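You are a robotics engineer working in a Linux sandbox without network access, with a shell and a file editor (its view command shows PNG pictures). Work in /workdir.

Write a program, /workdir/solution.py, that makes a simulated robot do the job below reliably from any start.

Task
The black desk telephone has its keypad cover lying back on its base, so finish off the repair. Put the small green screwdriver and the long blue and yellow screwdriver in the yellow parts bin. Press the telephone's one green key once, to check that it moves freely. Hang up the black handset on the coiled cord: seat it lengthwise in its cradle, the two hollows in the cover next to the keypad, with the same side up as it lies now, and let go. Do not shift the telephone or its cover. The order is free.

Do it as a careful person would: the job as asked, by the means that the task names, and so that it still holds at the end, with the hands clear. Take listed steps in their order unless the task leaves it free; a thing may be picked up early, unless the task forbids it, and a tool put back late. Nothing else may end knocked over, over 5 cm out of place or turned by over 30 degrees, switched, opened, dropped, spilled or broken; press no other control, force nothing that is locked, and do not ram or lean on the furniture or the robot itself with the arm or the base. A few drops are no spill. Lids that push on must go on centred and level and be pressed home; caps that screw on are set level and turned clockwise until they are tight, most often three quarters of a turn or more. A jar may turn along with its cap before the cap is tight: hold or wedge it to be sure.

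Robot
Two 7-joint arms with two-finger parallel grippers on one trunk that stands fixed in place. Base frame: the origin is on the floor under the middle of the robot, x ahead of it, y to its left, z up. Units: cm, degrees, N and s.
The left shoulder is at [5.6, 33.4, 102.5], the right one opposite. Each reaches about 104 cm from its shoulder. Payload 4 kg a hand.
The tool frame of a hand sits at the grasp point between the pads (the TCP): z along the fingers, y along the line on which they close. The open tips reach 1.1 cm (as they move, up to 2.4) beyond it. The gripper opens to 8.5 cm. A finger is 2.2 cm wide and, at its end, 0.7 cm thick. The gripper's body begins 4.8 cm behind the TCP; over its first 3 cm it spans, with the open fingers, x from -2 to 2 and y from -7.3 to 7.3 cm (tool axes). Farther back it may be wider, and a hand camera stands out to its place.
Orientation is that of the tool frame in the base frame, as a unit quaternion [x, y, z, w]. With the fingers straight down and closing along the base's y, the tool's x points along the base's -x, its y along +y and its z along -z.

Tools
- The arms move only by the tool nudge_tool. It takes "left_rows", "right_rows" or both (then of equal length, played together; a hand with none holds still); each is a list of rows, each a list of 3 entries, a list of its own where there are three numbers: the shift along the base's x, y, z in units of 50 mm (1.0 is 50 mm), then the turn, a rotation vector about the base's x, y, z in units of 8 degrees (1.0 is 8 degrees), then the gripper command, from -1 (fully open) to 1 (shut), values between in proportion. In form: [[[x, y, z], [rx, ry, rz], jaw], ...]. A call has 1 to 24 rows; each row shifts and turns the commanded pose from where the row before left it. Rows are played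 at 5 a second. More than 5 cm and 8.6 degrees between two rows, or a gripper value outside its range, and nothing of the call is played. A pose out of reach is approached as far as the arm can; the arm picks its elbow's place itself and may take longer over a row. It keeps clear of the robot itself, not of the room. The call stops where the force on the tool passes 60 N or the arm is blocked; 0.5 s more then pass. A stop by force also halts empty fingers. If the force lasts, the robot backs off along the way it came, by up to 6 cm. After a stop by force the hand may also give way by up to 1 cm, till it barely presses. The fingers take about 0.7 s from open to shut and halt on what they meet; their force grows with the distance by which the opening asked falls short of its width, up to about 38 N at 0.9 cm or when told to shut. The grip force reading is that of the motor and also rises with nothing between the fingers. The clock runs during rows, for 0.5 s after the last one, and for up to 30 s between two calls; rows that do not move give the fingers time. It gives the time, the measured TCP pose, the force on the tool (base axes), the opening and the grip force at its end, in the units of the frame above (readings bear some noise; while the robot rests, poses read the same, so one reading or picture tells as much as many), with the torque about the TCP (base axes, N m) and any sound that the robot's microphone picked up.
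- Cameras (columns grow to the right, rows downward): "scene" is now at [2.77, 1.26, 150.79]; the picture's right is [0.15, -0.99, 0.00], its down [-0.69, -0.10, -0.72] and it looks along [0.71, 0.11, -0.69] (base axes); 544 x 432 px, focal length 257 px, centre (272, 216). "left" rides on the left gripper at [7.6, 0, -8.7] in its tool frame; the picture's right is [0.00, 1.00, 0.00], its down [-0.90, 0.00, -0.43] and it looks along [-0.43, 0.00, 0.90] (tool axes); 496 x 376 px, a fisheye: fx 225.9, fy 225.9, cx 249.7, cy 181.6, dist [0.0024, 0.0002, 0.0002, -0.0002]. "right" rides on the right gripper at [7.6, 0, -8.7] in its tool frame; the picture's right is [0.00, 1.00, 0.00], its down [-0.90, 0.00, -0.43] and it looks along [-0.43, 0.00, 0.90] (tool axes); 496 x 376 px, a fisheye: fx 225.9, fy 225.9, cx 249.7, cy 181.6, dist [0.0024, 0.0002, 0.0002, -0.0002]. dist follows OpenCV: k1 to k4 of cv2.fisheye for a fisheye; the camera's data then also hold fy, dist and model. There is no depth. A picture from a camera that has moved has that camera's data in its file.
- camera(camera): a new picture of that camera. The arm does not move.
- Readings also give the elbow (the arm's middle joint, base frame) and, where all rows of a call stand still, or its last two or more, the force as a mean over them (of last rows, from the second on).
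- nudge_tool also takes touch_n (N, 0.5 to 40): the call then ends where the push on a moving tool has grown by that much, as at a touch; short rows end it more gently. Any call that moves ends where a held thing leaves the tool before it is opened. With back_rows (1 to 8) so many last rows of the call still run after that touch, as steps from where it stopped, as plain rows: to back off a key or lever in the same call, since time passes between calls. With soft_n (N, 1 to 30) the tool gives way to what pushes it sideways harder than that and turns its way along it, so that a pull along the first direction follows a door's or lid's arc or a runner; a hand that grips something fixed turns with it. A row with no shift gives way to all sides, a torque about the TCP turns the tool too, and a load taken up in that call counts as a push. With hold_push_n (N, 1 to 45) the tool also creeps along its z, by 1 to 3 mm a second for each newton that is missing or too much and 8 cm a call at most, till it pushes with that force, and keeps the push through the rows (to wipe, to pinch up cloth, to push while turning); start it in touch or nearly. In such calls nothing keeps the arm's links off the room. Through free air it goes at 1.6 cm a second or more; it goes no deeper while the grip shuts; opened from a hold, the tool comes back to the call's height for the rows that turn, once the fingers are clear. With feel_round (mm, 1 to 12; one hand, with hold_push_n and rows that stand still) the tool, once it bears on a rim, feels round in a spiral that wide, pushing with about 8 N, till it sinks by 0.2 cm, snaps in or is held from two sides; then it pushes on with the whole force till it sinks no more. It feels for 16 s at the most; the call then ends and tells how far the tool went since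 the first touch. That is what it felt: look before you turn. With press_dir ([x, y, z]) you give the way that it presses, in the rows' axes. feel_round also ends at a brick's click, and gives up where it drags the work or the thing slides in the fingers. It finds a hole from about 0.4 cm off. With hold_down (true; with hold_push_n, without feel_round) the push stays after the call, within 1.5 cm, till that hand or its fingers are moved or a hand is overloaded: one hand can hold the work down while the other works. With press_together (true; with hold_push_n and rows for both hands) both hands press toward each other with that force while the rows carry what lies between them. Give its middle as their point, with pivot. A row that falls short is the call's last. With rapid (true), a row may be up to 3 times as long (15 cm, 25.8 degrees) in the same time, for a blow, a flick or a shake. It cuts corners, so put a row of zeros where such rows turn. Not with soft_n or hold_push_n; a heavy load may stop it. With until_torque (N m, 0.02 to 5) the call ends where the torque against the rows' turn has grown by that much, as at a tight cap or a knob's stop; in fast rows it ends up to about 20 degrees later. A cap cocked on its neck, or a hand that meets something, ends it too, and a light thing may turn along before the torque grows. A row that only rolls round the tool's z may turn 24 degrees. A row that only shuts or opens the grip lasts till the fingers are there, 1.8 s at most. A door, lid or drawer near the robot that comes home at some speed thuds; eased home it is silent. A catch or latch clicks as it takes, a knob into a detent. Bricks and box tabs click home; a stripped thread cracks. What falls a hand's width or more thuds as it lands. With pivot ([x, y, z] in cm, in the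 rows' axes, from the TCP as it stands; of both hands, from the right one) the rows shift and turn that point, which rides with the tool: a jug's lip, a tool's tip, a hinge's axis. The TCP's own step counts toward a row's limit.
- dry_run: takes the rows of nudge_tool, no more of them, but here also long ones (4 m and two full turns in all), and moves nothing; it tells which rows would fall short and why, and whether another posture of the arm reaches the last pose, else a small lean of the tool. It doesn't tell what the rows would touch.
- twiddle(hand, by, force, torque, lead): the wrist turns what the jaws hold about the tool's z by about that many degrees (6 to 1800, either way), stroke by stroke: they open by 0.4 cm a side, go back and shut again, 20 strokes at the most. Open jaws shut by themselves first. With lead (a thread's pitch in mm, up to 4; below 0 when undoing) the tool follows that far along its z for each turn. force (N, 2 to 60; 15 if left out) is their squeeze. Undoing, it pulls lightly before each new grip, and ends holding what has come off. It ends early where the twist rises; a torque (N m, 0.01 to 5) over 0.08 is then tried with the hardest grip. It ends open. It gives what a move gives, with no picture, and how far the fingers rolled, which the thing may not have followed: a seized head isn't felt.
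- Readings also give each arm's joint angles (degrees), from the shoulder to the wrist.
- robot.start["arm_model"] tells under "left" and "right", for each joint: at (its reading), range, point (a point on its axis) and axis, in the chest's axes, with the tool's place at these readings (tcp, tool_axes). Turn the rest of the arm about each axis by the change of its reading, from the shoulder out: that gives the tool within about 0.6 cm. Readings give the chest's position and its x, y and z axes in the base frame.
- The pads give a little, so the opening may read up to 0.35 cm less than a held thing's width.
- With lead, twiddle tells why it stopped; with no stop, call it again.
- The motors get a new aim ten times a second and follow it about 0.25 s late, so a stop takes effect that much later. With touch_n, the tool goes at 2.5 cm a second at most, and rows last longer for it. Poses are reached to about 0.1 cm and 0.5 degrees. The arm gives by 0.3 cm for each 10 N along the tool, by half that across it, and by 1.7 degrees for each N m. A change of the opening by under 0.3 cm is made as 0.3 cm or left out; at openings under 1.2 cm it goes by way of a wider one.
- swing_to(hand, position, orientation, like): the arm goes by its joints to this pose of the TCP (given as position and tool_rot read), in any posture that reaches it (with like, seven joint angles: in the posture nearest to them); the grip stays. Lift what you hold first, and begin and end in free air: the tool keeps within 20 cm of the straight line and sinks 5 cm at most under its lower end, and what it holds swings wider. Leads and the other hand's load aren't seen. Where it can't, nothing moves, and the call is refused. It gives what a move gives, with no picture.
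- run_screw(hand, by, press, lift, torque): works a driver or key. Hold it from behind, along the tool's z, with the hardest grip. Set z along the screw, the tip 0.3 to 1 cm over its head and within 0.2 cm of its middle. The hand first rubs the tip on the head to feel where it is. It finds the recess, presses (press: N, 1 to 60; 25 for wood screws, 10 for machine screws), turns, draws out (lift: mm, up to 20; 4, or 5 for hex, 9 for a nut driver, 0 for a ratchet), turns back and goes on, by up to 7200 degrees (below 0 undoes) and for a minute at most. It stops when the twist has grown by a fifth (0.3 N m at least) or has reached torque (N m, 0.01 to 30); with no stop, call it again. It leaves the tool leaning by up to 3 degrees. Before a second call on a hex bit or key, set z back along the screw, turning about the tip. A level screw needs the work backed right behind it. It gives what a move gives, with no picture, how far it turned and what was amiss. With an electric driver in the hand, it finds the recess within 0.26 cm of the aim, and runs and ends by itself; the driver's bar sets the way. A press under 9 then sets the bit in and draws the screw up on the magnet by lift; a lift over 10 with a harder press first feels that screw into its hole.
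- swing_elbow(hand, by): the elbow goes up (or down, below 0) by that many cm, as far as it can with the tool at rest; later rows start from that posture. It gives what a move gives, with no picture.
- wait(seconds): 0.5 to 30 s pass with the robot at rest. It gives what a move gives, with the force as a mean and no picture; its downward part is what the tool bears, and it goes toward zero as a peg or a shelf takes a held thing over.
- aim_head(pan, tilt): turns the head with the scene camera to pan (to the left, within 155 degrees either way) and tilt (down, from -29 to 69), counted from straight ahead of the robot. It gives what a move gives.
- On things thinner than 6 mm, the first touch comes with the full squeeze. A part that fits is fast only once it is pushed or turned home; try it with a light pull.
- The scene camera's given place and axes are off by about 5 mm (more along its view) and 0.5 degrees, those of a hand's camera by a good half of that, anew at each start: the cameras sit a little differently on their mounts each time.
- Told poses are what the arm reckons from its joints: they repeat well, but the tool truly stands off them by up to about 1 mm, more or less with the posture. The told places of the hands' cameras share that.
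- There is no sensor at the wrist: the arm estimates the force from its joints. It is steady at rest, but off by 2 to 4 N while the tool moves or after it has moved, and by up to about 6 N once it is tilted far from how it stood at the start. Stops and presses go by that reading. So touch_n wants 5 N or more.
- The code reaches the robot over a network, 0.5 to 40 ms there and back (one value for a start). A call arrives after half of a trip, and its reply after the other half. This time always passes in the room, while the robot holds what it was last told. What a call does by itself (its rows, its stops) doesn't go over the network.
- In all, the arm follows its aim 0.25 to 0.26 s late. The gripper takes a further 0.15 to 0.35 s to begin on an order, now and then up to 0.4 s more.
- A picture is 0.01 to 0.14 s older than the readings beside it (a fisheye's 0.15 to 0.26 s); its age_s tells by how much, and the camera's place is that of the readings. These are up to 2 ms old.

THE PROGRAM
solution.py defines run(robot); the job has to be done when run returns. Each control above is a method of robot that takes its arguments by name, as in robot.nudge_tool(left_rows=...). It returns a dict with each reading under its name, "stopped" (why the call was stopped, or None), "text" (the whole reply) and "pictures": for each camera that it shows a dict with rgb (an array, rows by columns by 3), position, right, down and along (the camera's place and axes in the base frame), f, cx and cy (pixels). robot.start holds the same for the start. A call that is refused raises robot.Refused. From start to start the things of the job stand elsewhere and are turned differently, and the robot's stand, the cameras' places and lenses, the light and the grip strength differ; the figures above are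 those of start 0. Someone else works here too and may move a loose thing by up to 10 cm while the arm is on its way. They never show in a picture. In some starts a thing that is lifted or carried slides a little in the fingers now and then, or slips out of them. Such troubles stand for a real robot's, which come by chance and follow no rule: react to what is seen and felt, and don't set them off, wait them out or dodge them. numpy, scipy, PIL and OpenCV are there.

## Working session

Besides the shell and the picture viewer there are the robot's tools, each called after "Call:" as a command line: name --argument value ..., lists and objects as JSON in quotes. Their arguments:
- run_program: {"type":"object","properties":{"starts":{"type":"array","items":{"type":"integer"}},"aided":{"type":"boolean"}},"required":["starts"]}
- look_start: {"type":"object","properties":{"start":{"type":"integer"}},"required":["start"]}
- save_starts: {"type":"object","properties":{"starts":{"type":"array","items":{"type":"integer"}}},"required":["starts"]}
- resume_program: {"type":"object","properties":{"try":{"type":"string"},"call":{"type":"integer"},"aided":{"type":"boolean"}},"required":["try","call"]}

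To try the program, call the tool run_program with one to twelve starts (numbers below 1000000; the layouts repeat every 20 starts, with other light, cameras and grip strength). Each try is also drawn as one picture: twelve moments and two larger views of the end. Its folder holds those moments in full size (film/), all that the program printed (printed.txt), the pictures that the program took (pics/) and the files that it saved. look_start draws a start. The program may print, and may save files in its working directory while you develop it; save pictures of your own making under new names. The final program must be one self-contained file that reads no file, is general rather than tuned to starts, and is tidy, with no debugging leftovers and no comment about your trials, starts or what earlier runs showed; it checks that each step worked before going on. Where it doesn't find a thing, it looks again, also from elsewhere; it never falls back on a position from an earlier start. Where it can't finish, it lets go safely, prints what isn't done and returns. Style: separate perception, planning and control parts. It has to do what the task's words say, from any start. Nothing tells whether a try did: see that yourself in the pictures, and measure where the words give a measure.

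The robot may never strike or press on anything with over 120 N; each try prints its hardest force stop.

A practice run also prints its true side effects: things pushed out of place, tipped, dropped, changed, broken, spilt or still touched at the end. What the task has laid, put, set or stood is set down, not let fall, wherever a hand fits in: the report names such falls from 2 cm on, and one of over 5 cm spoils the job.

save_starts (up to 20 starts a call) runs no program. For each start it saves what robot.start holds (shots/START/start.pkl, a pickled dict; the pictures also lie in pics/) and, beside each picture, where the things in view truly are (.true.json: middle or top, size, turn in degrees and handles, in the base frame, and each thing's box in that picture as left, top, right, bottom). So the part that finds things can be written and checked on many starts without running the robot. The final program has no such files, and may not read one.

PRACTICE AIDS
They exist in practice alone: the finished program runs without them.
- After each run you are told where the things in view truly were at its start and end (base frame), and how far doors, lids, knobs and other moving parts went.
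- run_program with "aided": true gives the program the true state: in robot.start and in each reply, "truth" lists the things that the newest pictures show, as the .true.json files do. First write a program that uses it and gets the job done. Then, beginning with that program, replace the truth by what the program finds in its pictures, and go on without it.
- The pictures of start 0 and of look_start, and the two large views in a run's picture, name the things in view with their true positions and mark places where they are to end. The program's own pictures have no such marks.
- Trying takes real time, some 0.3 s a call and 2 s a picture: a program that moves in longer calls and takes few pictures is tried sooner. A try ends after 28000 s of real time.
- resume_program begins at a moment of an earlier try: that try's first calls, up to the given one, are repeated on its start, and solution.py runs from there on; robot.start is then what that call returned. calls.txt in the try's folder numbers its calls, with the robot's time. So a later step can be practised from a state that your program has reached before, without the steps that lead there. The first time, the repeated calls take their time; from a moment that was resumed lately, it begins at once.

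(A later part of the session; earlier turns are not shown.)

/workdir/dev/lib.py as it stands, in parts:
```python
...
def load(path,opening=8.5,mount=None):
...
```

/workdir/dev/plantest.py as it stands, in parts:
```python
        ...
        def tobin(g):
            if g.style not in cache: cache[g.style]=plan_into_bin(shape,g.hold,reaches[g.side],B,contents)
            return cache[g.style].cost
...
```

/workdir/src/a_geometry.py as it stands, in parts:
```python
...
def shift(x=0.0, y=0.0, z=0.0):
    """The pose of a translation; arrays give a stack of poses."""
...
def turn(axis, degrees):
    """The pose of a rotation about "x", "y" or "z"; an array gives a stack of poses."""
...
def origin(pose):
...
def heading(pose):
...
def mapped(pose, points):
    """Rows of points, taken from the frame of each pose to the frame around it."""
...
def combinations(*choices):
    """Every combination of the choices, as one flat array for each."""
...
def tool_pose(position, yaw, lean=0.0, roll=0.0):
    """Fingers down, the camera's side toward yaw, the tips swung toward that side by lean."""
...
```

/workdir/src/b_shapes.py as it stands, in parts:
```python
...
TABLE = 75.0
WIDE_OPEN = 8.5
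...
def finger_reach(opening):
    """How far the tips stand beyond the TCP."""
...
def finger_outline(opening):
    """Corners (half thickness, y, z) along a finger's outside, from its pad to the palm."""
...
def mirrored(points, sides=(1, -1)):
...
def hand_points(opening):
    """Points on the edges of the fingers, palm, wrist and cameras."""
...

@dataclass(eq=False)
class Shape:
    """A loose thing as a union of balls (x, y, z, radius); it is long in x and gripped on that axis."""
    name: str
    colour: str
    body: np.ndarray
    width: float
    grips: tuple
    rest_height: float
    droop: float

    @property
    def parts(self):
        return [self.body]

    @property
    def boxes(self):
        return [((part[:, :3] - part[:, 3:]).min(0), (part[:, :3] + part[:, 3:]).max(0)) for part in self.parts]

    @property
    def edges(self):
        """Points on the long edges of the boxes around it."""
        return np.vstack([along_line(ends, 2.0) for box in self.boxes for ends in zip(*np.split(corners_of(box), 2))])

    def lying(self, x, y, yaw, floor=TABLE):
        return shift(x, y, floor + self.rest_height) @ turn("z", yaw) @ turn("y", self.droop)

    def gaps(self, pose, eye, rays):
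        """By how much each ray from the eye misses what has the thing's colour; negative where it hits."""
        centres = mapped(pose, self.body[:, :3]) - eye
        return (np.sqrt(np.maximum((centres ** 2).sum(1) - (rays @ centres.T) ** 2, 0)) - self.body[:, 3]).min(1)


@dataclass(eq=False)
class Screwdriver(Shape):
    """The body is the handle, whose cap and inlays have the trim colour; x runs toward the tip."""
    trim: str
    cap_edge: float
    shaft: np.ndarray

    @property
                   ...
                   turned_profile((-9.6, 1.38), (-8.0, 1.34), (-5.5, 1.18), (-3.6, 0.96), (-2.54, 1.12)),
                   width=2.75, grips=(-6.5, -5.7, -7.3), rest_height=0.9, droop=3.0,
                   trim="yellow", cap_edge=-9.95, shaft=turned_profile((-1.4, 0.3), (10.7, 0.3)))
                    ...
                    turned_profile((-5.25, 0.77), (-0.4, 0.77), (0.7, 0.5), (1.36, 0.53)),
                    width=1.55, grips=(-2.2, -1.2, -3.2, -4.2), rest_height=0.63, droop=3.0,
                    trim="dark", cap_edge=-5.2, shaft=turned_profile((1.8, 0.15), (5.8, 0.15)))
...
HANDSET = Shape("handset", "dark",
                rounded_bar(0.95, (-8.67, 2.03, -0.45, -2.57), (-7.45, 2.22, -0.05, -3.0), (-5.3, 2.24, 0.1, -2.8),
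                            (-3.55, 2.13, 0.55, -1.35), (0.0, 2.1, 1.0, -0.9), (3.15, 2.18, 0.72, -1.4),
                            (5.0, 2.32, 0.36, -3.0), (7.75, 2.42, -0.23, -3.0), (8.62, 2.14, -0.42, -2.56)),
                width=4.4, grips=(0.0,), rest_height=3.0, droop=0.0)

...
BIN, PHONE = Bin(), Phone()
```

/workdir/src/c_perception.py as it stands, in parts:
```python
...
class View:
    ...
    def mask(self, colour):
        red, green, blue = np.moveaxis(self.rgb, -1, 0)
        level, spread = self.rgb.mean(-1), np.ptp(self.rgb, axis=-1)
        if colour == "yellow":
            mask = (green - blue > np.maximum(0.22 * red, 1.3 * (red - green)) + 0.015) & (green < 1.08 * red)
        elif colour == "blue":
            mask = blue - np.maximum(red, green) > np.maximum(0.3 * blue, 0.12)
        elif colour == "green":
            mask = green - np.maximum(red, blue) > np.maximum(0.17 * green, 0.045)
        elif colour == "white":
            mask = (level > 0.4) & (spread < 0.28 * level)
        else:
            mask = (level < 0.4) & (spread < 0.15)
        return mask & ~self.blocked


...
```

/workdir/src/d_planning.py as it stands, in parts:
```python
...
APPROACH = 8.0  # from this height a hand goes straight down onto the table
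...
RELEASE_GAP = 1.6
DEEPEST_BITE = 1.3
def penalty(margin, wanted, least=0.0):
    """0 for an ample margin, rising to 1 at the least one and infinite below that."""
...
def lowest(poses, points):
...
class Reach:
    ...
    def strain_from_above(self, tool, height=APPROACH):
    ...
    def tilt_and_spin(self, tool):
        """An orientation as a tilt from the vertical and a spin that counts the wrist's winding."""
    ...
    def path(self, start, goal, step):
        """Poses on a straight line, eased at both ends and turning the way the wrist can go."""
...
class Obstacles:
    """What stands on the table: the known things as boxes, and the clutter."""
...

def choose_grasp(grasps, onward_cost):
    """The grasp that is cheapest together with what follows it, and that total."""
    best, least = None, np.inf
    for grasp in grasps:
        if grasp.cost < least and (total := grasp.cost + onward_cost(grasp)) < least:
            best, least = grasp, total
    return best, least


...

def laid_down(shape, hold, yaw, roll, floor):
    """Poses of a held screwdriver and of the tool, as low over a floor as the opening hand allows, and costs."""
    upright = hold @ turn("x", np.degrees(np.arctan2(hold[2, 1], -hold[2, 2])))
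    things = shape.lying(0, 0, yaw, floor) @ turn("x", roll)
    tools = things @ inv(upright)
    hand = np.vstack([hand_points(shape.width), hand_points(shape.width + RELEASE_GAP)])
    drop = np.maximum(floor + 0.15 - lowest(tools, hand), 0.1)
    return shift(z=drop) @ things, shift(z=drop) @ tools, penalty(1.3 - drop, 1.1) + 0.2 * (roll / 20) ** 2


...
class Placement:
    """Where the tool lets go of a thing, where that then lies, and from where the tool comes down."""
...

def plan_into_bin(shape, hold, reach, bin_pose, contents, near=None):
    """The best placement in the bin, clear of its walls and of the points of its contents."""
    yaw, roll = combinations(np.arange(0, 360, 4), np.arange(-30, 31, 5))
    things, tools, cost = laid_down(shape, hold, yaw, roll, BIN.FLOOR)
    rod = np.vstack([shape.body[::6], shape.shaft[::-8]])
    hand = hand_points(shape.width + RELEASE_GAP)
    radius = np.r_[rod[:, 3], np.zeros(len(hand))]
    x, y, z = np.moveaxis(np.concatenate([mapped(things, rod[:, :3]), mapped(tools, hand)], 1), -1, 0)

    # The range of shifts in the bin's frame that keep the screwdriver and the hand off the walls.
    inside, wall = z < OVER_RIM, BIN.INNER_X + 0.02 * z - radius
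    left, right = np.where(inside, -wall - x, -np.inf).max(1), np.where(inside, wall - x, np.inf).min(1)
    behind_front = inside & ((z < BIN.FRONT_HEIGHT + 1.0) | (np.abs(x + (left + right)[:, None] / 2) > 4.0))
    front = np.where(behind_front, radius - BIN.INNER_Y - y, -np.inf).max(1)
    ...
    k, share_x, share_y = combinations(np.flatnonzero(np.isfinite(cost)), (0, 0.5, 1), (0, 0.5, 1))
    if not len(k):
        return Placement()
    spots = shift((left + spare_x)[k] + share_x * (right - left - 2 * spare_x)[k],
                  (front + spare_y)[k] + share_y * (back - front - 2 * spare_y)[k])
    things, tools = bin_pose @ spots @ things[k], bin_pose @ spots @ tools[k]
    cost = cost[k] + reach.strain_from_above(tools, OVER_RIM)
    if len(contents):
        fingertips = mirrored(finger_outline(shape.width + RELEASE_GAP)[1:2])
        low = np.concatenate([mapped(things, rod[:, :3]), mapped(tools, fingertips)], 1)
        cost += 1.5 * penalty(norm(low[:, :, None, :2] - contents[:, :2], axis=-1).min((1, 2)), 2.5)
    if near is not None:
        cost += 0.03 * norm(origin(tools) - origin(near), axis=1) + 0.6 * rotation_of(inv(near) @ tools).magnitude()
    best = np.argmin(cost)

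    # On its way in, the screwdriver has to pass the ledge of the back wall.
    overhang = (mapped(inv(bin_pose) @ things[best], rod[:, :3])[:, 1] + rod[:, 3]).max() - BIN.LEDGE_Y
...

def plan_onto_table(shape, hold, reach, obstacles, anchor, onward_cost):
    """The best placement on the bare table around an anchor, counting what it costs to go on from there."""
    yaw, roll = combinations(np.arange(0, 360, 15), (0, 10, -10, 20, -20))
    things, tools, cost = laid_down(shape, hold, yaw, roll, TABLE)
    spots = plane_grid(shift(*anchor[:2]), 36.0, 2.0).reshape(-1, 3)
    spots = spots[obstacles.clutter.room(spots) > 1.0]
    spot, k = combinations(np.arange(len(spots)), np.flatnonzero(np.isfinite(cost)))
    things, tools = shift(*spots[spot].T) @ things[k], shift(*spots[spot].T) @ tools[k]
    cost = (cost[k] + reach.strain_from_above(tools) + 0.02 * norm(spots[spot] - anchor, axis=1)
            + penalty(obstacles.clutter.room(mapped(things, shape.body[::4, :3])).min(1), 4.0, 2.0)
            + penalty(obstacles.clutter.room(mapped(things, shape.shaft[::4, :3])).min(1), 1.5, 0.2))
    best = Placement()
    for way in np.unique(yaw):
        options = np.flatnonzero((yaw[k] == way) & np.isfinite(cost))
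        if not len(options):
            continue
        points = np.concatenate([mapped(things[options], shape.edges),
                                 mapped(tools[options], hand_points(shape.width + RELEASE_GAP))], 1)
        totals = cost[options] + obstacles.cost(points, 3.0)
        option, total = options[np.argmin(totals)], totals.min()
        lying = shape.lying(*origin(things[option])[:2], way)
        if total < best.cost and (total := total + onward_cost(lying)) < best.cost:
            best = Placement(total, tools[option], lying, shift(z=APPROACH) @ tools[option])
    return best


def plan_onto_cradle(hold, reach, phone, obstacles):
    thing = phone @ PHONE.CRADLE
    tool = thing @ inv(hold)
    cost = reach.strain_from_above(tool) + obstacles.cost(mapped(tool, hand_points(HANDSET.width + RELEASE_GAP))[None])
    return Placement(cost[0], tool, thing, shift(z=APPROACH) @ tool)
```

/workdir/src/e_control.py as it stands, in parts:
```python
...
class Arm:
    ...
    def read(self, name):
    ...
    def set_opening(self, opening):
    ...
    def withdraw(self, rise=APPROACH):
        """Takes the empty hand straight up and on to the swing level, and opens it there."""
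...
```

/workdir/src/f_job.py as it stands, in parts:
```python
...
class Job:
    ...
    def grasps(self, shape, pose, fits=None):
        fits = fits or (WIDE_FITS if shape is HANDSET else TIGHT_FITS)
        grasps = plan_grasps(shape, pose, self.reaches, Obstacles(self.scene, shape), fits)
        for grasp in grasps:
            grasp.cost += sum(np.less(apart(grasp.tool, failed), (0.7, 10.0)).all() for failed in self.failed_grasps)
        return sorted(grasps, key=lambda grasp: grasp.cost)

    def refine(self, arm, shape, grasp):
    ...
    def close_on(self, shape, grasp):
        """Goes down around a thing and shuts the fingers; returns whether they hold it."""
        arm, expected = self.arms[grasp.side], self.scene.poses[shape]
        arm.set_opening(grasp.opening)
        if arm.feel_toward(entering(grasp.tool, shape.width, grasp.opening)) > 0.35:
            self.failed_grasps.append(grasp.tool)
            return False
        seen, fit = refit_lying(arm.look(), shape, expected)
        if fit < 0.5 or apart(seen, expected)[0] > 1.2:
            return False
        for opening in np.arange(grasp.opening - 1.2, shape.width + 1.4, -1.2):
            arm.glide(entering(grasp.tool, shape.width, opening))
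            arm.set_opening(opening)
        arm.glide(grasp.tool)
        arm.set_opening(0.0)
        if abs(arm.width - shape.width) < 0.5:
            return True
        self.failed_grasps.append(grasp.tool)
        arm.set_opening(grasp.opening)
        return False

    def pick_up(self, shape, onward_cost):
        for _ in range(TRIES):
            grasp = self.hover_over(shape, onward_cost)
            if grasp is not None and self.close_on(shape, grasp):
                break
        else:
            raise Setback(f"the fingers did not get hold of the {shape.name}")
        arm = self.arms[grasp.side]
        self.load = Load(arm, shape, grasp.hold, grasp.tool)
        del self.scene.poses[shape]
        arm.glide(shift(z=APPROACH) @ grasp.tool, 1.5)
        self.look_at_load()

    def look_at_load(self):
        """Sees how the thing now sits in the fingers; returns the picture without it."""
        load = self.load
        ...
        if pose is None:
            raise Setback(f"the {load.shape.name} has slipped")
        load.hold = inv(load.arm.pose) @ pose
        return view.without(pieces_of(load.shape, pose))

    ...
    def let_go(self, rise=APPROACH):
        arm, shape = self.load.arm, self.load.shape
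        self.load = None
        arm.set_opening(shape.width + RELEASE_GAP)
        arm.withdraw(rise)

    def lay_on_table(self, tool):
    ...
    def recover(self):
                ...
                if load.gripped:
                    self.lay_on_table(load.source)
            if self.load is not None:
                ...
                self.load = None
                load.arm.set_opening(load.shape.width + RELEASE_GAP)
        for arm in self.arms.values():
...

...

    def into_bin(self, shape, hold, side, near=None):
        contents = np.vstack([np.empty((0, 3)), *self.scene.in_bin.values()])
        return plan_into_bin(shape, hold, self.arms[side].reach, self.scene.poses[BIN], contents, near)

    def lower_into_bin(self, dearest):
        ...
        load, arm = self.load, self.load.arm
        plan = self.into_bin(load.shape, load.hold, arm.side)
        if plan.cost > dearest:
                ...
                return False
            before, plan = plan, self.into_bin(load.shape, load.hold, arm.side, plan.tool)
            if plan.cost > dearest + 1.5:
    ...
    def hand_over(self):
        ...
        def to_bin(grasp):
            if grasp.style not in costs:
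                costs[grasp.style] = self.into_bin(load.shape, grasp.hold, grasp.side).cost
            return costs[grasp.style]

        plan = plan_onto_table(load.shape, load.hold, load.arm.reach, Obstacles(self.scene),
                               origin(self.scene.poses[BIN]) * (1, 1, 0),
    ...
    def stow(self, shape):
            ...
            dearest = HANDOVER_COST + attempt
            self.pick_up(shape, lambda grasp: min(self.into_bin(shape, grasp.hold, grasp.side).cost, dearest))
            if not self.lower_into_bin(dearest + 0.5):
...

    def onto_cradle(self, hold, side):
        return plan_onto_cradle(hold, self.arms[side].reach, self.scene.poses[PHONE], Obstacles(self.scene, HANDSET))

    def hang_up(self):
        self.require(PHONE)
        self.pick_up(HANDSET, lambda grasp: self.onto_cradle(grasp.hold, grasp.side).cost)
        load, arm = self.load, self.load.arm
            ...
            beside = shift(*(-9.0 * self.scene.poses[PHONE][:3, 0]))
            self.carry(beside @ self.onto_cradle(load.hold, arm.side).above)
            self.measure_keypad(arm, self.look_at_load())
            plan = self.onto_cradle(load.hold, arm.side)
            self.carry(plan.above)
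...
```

View /workdir/view/a.png

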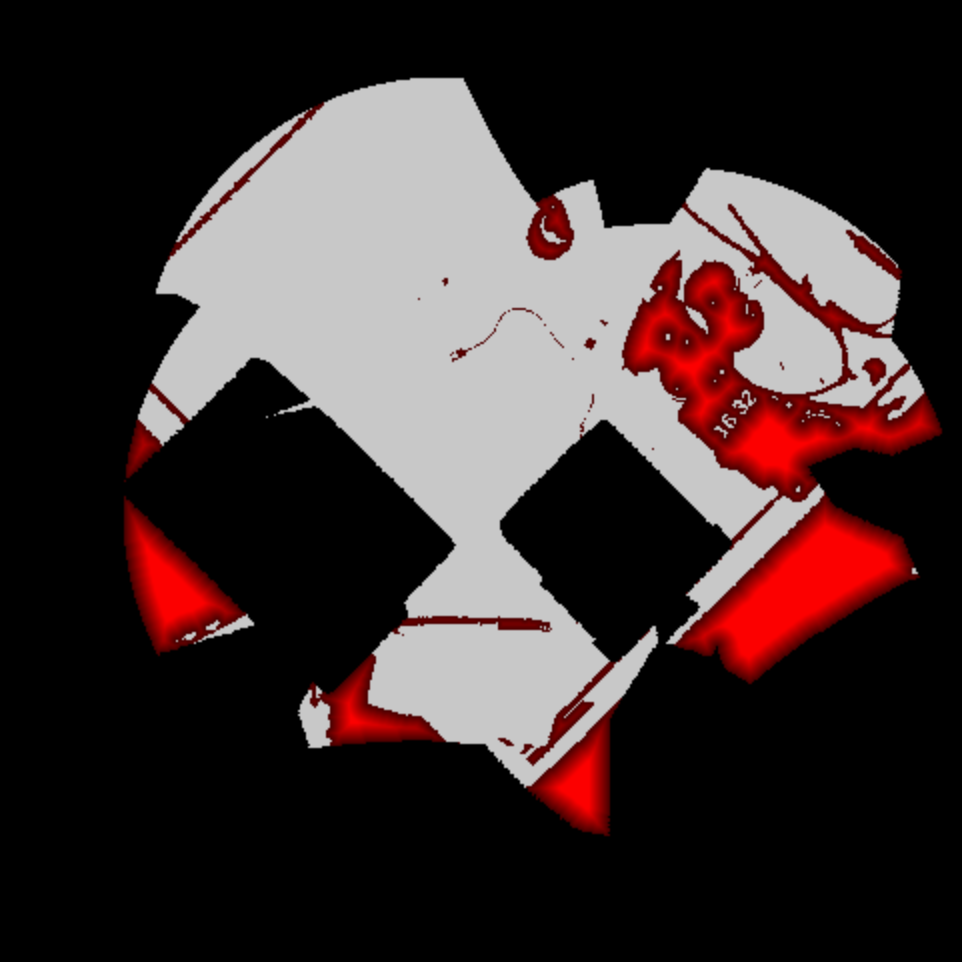

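```bash
cd /workdir && python - <<'EOF'
def edit(path, *pairs):
    s=open(path).read()
    for a,b in pairs:
        assert s.count(a)==1,(path,a,s.count(a))
        s=s.replace(a,b)
    open(path,'w').write(s)
open('dev/ed.py','w').write('''def edit(path, *pairs):
    s=open('/workdir/src/'+path).read()
    for a,b in pairs:
        assert s.count(a)==1,(path,a,s.count(a))
        s=s.replace(a,b)
    open('/workdir/src/'+path,'w').write(s)
def between(path,a,b,new):
    s=open('/workdir/src/'+path).read(); i=s.index(a); j=s.index(b,i); open('/workdir/src/'+path,'w').write(s[:i]+new+s[j:])
''')
import sys; sys.path.insert(0,'dev')
from ed import *
edit('b_shapes.py',
 ('''    """A loose thing as a union of balls (x, y, z, radius); it is long in x and gripped on that axis."""''',
  '''    """A loose thing as a union of balls (x, y, z, radius), long in x.

    grips gives the places on that axis where it may be taken, the best first, and its width there.
    """'''),
 ('    grips: tuple\n','    grips: dict\n'),
 ('width=2.75, grips=(-6.5, -5.7, -7.3), rest_height=0.9, droop=3.0,','width=2.7, grips={-6.5: 2.75, -5.7: 2.7, -7.3: 2.8, 0.8: 0.6, 2.5: 0.6}, rest_height=0.9, droop=3.0,'),
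 ('width=1.55, grips=(-2.2, -1.2, -3.2, -4.2), rest_height=0.63','width=1.55, grips=dict.fromkeys((-2.2, -1.2, -3.2, -4.2), 1.55), rest_height=0.63'),
 ('grips=(0.0,)','grips={0.0: 4.4}'))
edit('c_perception.py',
 ('''            mask = (level > 0.4) & (spread < 0.28 * level)
''','''            surroundings = ndimage.grey_closing(level, 7)
            mask = (level > np.maximum(0.4, 0.85 * surroundings)) & (spread < 0.28 * level)
'''))
between('d_planning.py','@dataclass\nclass Grasp','def choose_grasp','''@dataclass
class Grasp:
    """A way to take a thing; hold is the thing's pose in the tool's frame once the fingers are shut on width."""
    side: str
    tool: np.ndarray
    opening: float
    width: float
    hold: np.ndarray
    style: tuple
    cost: float

    def entering(self, opening):
        return entering(self.tool, self.width, opening)


# Pairs of how far the hand stands off the thing's middle, and the gap at the nearer pad.
PLAIN_FIT = [(0.0, 0.7)]
WIDE_FITS = [(0.0, 1.3), (0.0, 0.8)]
TIGHT_FITS = PLAIN_FIT + [(0.0, 0.4)] + [(off * sign, 0.45) for off in (0.6, 1.2, 1.8, 2.4, 3.0) for sign in (1, -1)]


def entering(tool, width, opening):
    """The pose at which fingers at this opening come as far down as they will when shut on a width."""
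    return tool @ shift(z=finger_reach(width) - finger_reach(opening))


def higher_pad(tools, opening):
    """How far down the higher of the two pads comes."""
    corners = mapped(tools, mirrored(finger_outline(opening)[:1]))[..., 2]
    return np.minimum(corners[..., :2], corners[..., 2:]).max(-1)


def plan_grasps(shape, pose, reaches, obstacles, fits):
    """The best grasp of each style (hand, place on the thing, camera's side, lean)."""
    best = {}
    flip, lean, roll = combinations((0, 180), np.arange(-42, 43, 6), (0, 4, -4, 8, -8, 14, -14))
    along = turn("z", heading(pose))
    tilted = along @ turn("x", roll) @ turn("z", flip) @ tool_pose((0, 0, 0), 0, lean)
    for (grip, width), (off, slack) in itertools.product(shape.grips.items(), fits):
        opening = width + 2 * (abs(off) + slack)
        if opening > WIDE_OPEN:
            continue
        pushed = shift(*(off * along[:3, 1])) @ pose
        spot = origin(pushed @ shift(grip))
        tools = shift(*spot) @ tilted @ shift(z=-finger_reach(width))
        room = lowest(entering(tools, width, opening), hand_points(opening)) - TABLE - 0.2
        tools = tools @ shift(z=np.minimum(room / -tools[:, 2, 2], DEEPEST_BITE))
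        entries = entering(tools, width, opening)
        cost = (3 * penalty(spot[2] - higher_pad(tools, width), min(0.7, 0.4 + width / 4), 0.15)
                + penalty(spot[2] - higher_pad(entries, opening), 0.2, -0.3)
                + 0.1 * abs(grip - next(iter(shape.grips))) + 0.4 * (lean / 30) ** 2 + 0.1 * (roll / 10) ** 2
                + 0.4 * abs(off) + (fits[0][1] - slack))
        strains = [reach.strain_from_above(tools) for reach in reaches]
        usable = np.isfinite(cost + np.min(strains, 0))
        cost[usable] += obstacles.cost(mapped(entries[usable], hand_points(opening)))
        for reach, strain in zip(reaches, strains):
            for k in np.flatnonzero(np.isfinite(cost + strain)):
                style = (reach.side, grip, int(flip[k]), int(lean[k]))
                if style not in best or cost[k] + strain[k] < best[style].cost:
                    best[style] = Grasp(reach.side, tools[k], opening, width, inv(tools[k]) @ pushed,
                                        style, cost[k] + strain[k])
    return list(best.values())


''')
edit('d_planning.py',
 ('    for grasp in grasps:\n        if grasp.cost < least','    for grasp in sorted(grasps, key=lambda grasp: grasp.cost):\n        if grasp.cost < least'),
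 ('''def laid_down(shape, hold, yaw, roll, floor):''','''def laid_down(shape, grasp, yaw, roll, floor):'''),
 ('''    upright = hold @ turn("x", np.degrees(np.arctan2(hold[2, 1], -hold[2, 2])))''','''    upright = grasp.hold @ turn("x", np.degrees(np.arctan2(grasp.hold[2, 1], -grasp.hold[2, 2])))'''),
 ('''np.vstack([hand_points(shape.width), hand_points(shape.width + RELEASE_GAP)])''','''np.vstack([hand_points(grasp.width), hand_points(grasp.width + RELEASE_GAP)])'''),
 ('def plan_into_bin(shape, hold, reach,','def plan_into_bin(shape, grasp, reach,'),
 ('laid_down(shape, hold, yaw, roll, BIN.FLOOR)','laid_down(shape, grasp, yaw, roll, BIN.FLOOR)'),
 ('    hand = hand_points(shape.width + RELEASE_GAP)','    hand = hand_points(grasp.width + RELEASE_GAP)'),
 ('finger_outline(shape.width + RELEASE_GAP)','finger_outline(grasp.width + RELEASE_GAP)'),
 ('def plan_onto_table(shape, hold, reach,','def plan_onto_table(shape, grasp, reach,'),
 ('laid_down(shape, hold, yaw, roll, TABLE)','laid_down(shape, grasp, yaw, roll, TABLE)'),
 ('mapped(tools[options], hand_points(shape.width + RELEASE_GAP))','mapped(tools[options], hand_points(grasp.width + RELEASE_GAP))'))
s=open('src/d_planning.py').read(); s=s[:s.index('def plan_onto_cradle')]+'''def plan_onto_cradle(grasp, reach, phone, obstacles):
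    """The handset's placement; turning it the long way round would draw its cord over the keys."""
    thing = phone @ PHONE.CRADLE
    tool = thing @ inv(grasp.hold)
    spin = reach.tilt_and_spin(tool)[3] - reach.tilt_and_spin(grasp.tool)[3]
    hand = mapped(tool, hand_points(grasp.width + RELEASE_GAP))
    cost = reach.strain_from_above(tool) + obstacles.cost(hand) + 10.0 * (abs(spin) > 190.0)
    return Placement(cost, tool, thing, shift(z=APPROACH) @ tool)


'''; open('src/d_planning.py','w').write(s)
s=open('src/e_control.py').read(); s=s[:s.index('@dataclass\nclass Load')]+'''@dataclass
class Load:
    """A thing in a hand."""
    arm: Arm
    shape: Shape
    grasp: Grasp

    @property
    def pose(self):
        return self.arm.pose @ self.grasp.hold

    @property
    def points(self):
        return np.vstack([hand_points(self.grasp.width), mapped(self.grasp.hold, self.shape.edges)])

    @property
    def gripped(self):
        return self.arm.width > 0.4 * self.grasp.width


'''; open('src/e_control.py','w').write(s)
edit('f_job.py',
 ('        return sorted(grasps, key=lambda grasp: grasp.cost)\n','        return grasps\n'),
 ('entering(grasp.tool, shape.width, grasp.opening)','grasp.entering(grasp.opening)'),
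 ('np.arange(grasp.opening - 1.2, shape.width + 1.4, -1.2)','np.arange(grasp.opening - 1.2, grasp.width + 1.4, -1.2)'),
 ('entering(grasp.tool, shape.width, opening)','grasp.entering(opening)'),
 ('abs(arm.width - shape.width) < 0.5','abs(arm.width - grasp.width) < min(0.5, 0.6 * grasp.width)'),
 ('Load(arm, shape, grasp.hold, grasp.tool)','Load(arm, shape, grasp)'),
 ('load.hold = inv','load.grasp.hold = inv'),
 ('''        arm, shape = self.load.arm, self.load.shape
        self.load = None
        arm.set_opening(shape.width + RELEASE_GAP)
        arm.withdraw(rise)''','''        load, self.load = self.load, None
        load.arm.set_opening(load.grasp.width + RELEASE_GAP)
        load.arm.withdraw(rise)'''),
 ('self.lay_on_table(load.source)','self.lay_on_table(load.grasp.tool)'),
 ('load.arm.set_opening(load.shape.width + RELEASE_GAP)','load.arm.set_opening(load.grasp.width + RELEASE_GAP)'),
 ('def into_bin(self, shape, hold, side, near=None):','def into_bin(self, shape, grasp, near=None):'),
 ('plan_into_bin(shape, hold, self.arms[side].reach,','plan_into_bin(shape, grasp, self.arms[grasp.side].reach,'),
 ('self.into_bin(load.shape, load.hold, arm.side)','self.into_bin(load.shape, load.grasp)'),
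 ('self.into_bin(load.shape, load.hold, arm.side, plan.tool)','self.into_bin(load.shape, load.grasp, plan.tool)'),
 ('self.into_bin(load.shape, grasp.hold, grasp.side)','self.into_bin(load.shape, grasp)'),
 ('plan_onto_table(load.shape, load.hold,','plan_onto_table(load.shape, load.grasp,'),
 ('self.into_bin(shape, grasp.hold, grasp.side)','self.into_bin(shape, grasp)'),
 ('''    def onto_cradle(self, hold, side):
        return plan_onto_cradle(hold, self.arms[side].reach, self.scene.poses[PHONE], Obstacles(self.scene, HANDSET))''','''    def onto_cradle(self, grasp):
        reach = self.arms[grasp.side].reach
        return plan_onto_cradle(grasp, reach, self.scene.poses[PHONE], Obstacles(self.scene, HANDSET))'''),
 ('self.onto_cradle(grasp.hold, grasp.side)','self.onto_cradle(grasp)'),
 ('beside @ self.onto_cradle(load.hold, arm.side)','beside @ self.onto_cradle(load.grasp)'),
 ('plan = self.onto_cradle(load.hold, arm.side)','plan = self.onto_cradle(load.grasp)'))
EOF
sed -i 's/g\.hold,reaches/g,reaches/g' dev/plantest.py; cd dev && python plantest.py | grep -v "press\|in bin"
```

```text
   blue ('right', 0.8, 180, 12) open 2.0 cost 5.40 + inf 0.1s
      relay cost 4.75 [-6.4  10.76  0.9 ] -90 ('left', 0.8, 0, 0) 1.11 0.57 0.4s
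   gree ('left', -4.2, 180, 0) open 4.8 cost 1.85 + 0.26 0.3s
   handset ('left', 0.0, 0, 18) 7.0 0.14 0.31 0.1s
   blue ('right', 2.5, 180, 0) open 1.4 cost 1.72 + inf 0.4s
      relay cost 2.67 [ 3.5  20.66  0.9 ] 180 ('left', 0.8, 180, 0) 0.75 0.65 1.3s
   gree ('left', -3.2, 180, 0) open 8.5 cost 4.39 + 0.26 0.3s
   handset ('left', 0.0, 0, 18) 7.0 0.14 0.31 0.1s
   blue ('right', -5.7, 0, 0) open 4.1 cost 0.50 + 1.56 0.7s
   gree ('left', -3.2, 180, 0) open 3.0 cost 0.20 + 0.26 0.3s
   handset ('left', 0.0, 0, 6) 7.0 0.07 1.23 0.1s
   blue ('right', 2.5, 180, 6) open 1.4 cost 3.15 + 0.52 0.6s
   gree ('left', -4.2, 180, 0) open 2.4 cost 2.92 + 0.17 0.2s
   handset ('right', 0.0, 0, 12) 7.0 0.06 0.49 0.1s
   blue ('right', 2.5, 180, 6) open 1.4 cost 3.50 + inf 0.2s
      relay cost 4.70 [-3.57 16.42  0.9 ] -165 ('left', -6.5, 180, 12) 0.20 1.40 0.5s
   gree ('left', -4.2, 180, 0) open 2.4 cost 1.49 + 0.27 0.2s
   handset ('left', 0.0, 0, 18) 7.0 0.14 0.31 0.1s
   blue ('right', 0.8, 180, 0) open 1.4 cost 1.22 + inf 0.6s
      relay cost 2.26 [ 4.92 22.07  0.9 ] 0 ('left', -5.7, 0, 0) 0.10 1.31 2.1s
   gree ('left', -2.2, 0, 6) open 8.5 cost 3.04 + 0.30 0.2s
   handset ('left', 0.0, 0, 18) 7.0 0.15 0.31 0.1s
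   blue ('right', -6.5, 180, 6) open 4.2 cost 0.39 + inf 1.0s
      relay cost 2.62 [ 3.5  29.14  0.9 ] 150 ('left', 0.8, 0, 0) 1.20 0.57 2.1s
   gree ('left', -2.2, 0, 0) open 3.0 cost 0.24 + 0.39 0.2s
   handset ('left', 0.0, 0, 24) 7.0 0.27 0.52 0.1s
   blue ('right', 2.5, 180, 6) open 1.4 cost 3.50 + inf 0.3s
      relay cost 4.40 [-6.4  10.76  0.9 ] -90 ('left', 0.8, 0, 0) 1.11 0.57 0.4s
   gree ('left', -2.2, 180, 0) open 3.0 cost 0.79 + 0.21 0.3s
   handset ('left', 0.0, 0, 18) 7.0 0.14 0.31 0.1s
   blue ('right', -5.7, 0, 0) open 4.1 cost 0.50 + 1.56 0.7s
   gree ('left', -3.2, 180, 0) open 3.0 cost 0.20 + 0.26 0.3s
   handset ('left', 0.0, 0, 6) 7.0 0.07 1.23 0.1s
   blue ('right', 2.5, 180, 6) open 1.4 cost 3.15 + 0.52 0.6s
   gree ('left', -3.2, 0, 0) open 3.0 cost 0.61 + 0.34 0.3s
   handset ('left', 0.0, 0, 18) 7.0 0.14 0.34 0.1s
   blue ('right', 2.5, 180, 6) open 1.4 cost 3.83 + inf 0.2s
      relay cost 4.82 [-7.81  3.69  0.9 ] -90 ('left', -5.7, 0, 0) 0.14 1.37 1.0s
   gree ('left', -4.2, 0, 6) open 7.2 cost 2.93 + 0.34 0.2s
   handset ('left', 0.0, 0, 18) 7.0 0.14 0.31 0.1s
   blue ('right', -6.5, 0, -6) open 4.2 cost 0.30 + 1.39 0.6s
   gree ('left', -3.2, 180, 0) open 3.0 cost 0.55 + 0.23 0.3s
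   handset ('left', 0.0, 0, 18) 7.0 0.18 0.74 0.1s
   blue ('right', -6.5, 180, 6) open 4.2 cost 0.42 + inf 0.6s
      relay cost 2.11 [ 0.67 17.83  0.9 ] -150 ('left', 0.8, 180, 0) 0.73 0.57 2.1s
   gree ('left', -3.2, 180, 0) open 3.0 cost 0.21 + 0.26 0.3s
   handset ('left', 0.0, 0, 24) 7.0 0.27 0.52 0.1s
   blue ('right', 0.8, 180, 0) open 1.4 cost 1.22 + inf 0.6s
      relay cost 3.61 [ 3.5  17.83  0.9 ] -165 ('left', 0.8, 180, 6) 1.02 0.58 1.3s
   gree ('left', -2.2, 0, 0) open 3.0 cost 0.24 + 0.39 0.2s
   handset ('left', 0.0, 0, 18) 7.0 0.15 0.31 0.1s
   blue ('right', -6.5, 180, 6) open 4.2 cost 0.39 + inf 0.6s
      relay cost 2.13 [-4.98 15.    0.9 ] -135 ('left', -6.5, 0, -6) 0.02 1.51 1.7s
   gree ('left', -2.2, 180, 0) open 3.0 cost 1.01 + 0.21 0.2s
   handset ('left', 0.0, 0, 24) 7.0 0.27 0.52 0.1s
   blue ('right', 0.8, 180, 6) open 2.0 cost 2.50 + inf 0.3s
      relay cost 3.50 [ 2.09 19.24  0.9 ] -165 ('left', 0.8, 180, 6) 1.02 0.56 0.5s
   gree ('left', -3.2, 180, 6) open 3.0 cost 1.23 + 0.19 0.1s
   handset ('left', 0.0, 0, 18) 7.0 0.14 0.31 0.1s
   blue ('right', 0.8, 180, 0) open 1.4 cost 1.22 + inf 0.5s
      relay cost 2.83 [ 3.5  20.66  0.9 ] -150 ('left', 0.8, 180, 6) 1.02 0.58 1.8s
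   gree ('left', -2.2, 180, 0) open 3.0 cost 0.93 + 0.21 0.3s
   handset ('left', 0.0, 0, 18) 7.0 0.15 0.31 0.1s
   blue ('right', -6.5, 180, 6) open 4.2 cost 0.39 + inf 0.8s
      relay cost 2.25 [-4.98 17.83  0.9 ] -120 ('left', -6.5, 0, -6) 0.02 1.51 2.2s
   gree ('left', -4.2, 180, 0) open 3.0 cost 1.08 + 0.29 0.3s
   handset ('left', 0.0, 0, 24) 7.0 0.27 0.52 0.1s
   blue ('right', -5.7, 0, 0) open 4.1 cost 0.50 + 1.56 0.8s
   gree ('left', -3.2, 180, 0) open 3.0 cost 0.20 + 0.26 0.5s
   handset ('left', 0.0, 0, 6) 7.0 0.07 1.23 0.1s
   blue ('right', 2.5, 180, 0) open 1.4 cost 1.72 + inf 0.4s
      relay cost 4.42 [-6.4  10.76  0.9 ] -90 ('left', 0.8, 0, 0) 1.11 0.57 1.2s
   gree ('left', -3.2, 180, 0) open 3.0 cost 0.20 + 0.26 0.3s
   handset ('left', 0.0, 0, 18) 7.0 0.14 0.31 0.0s
```

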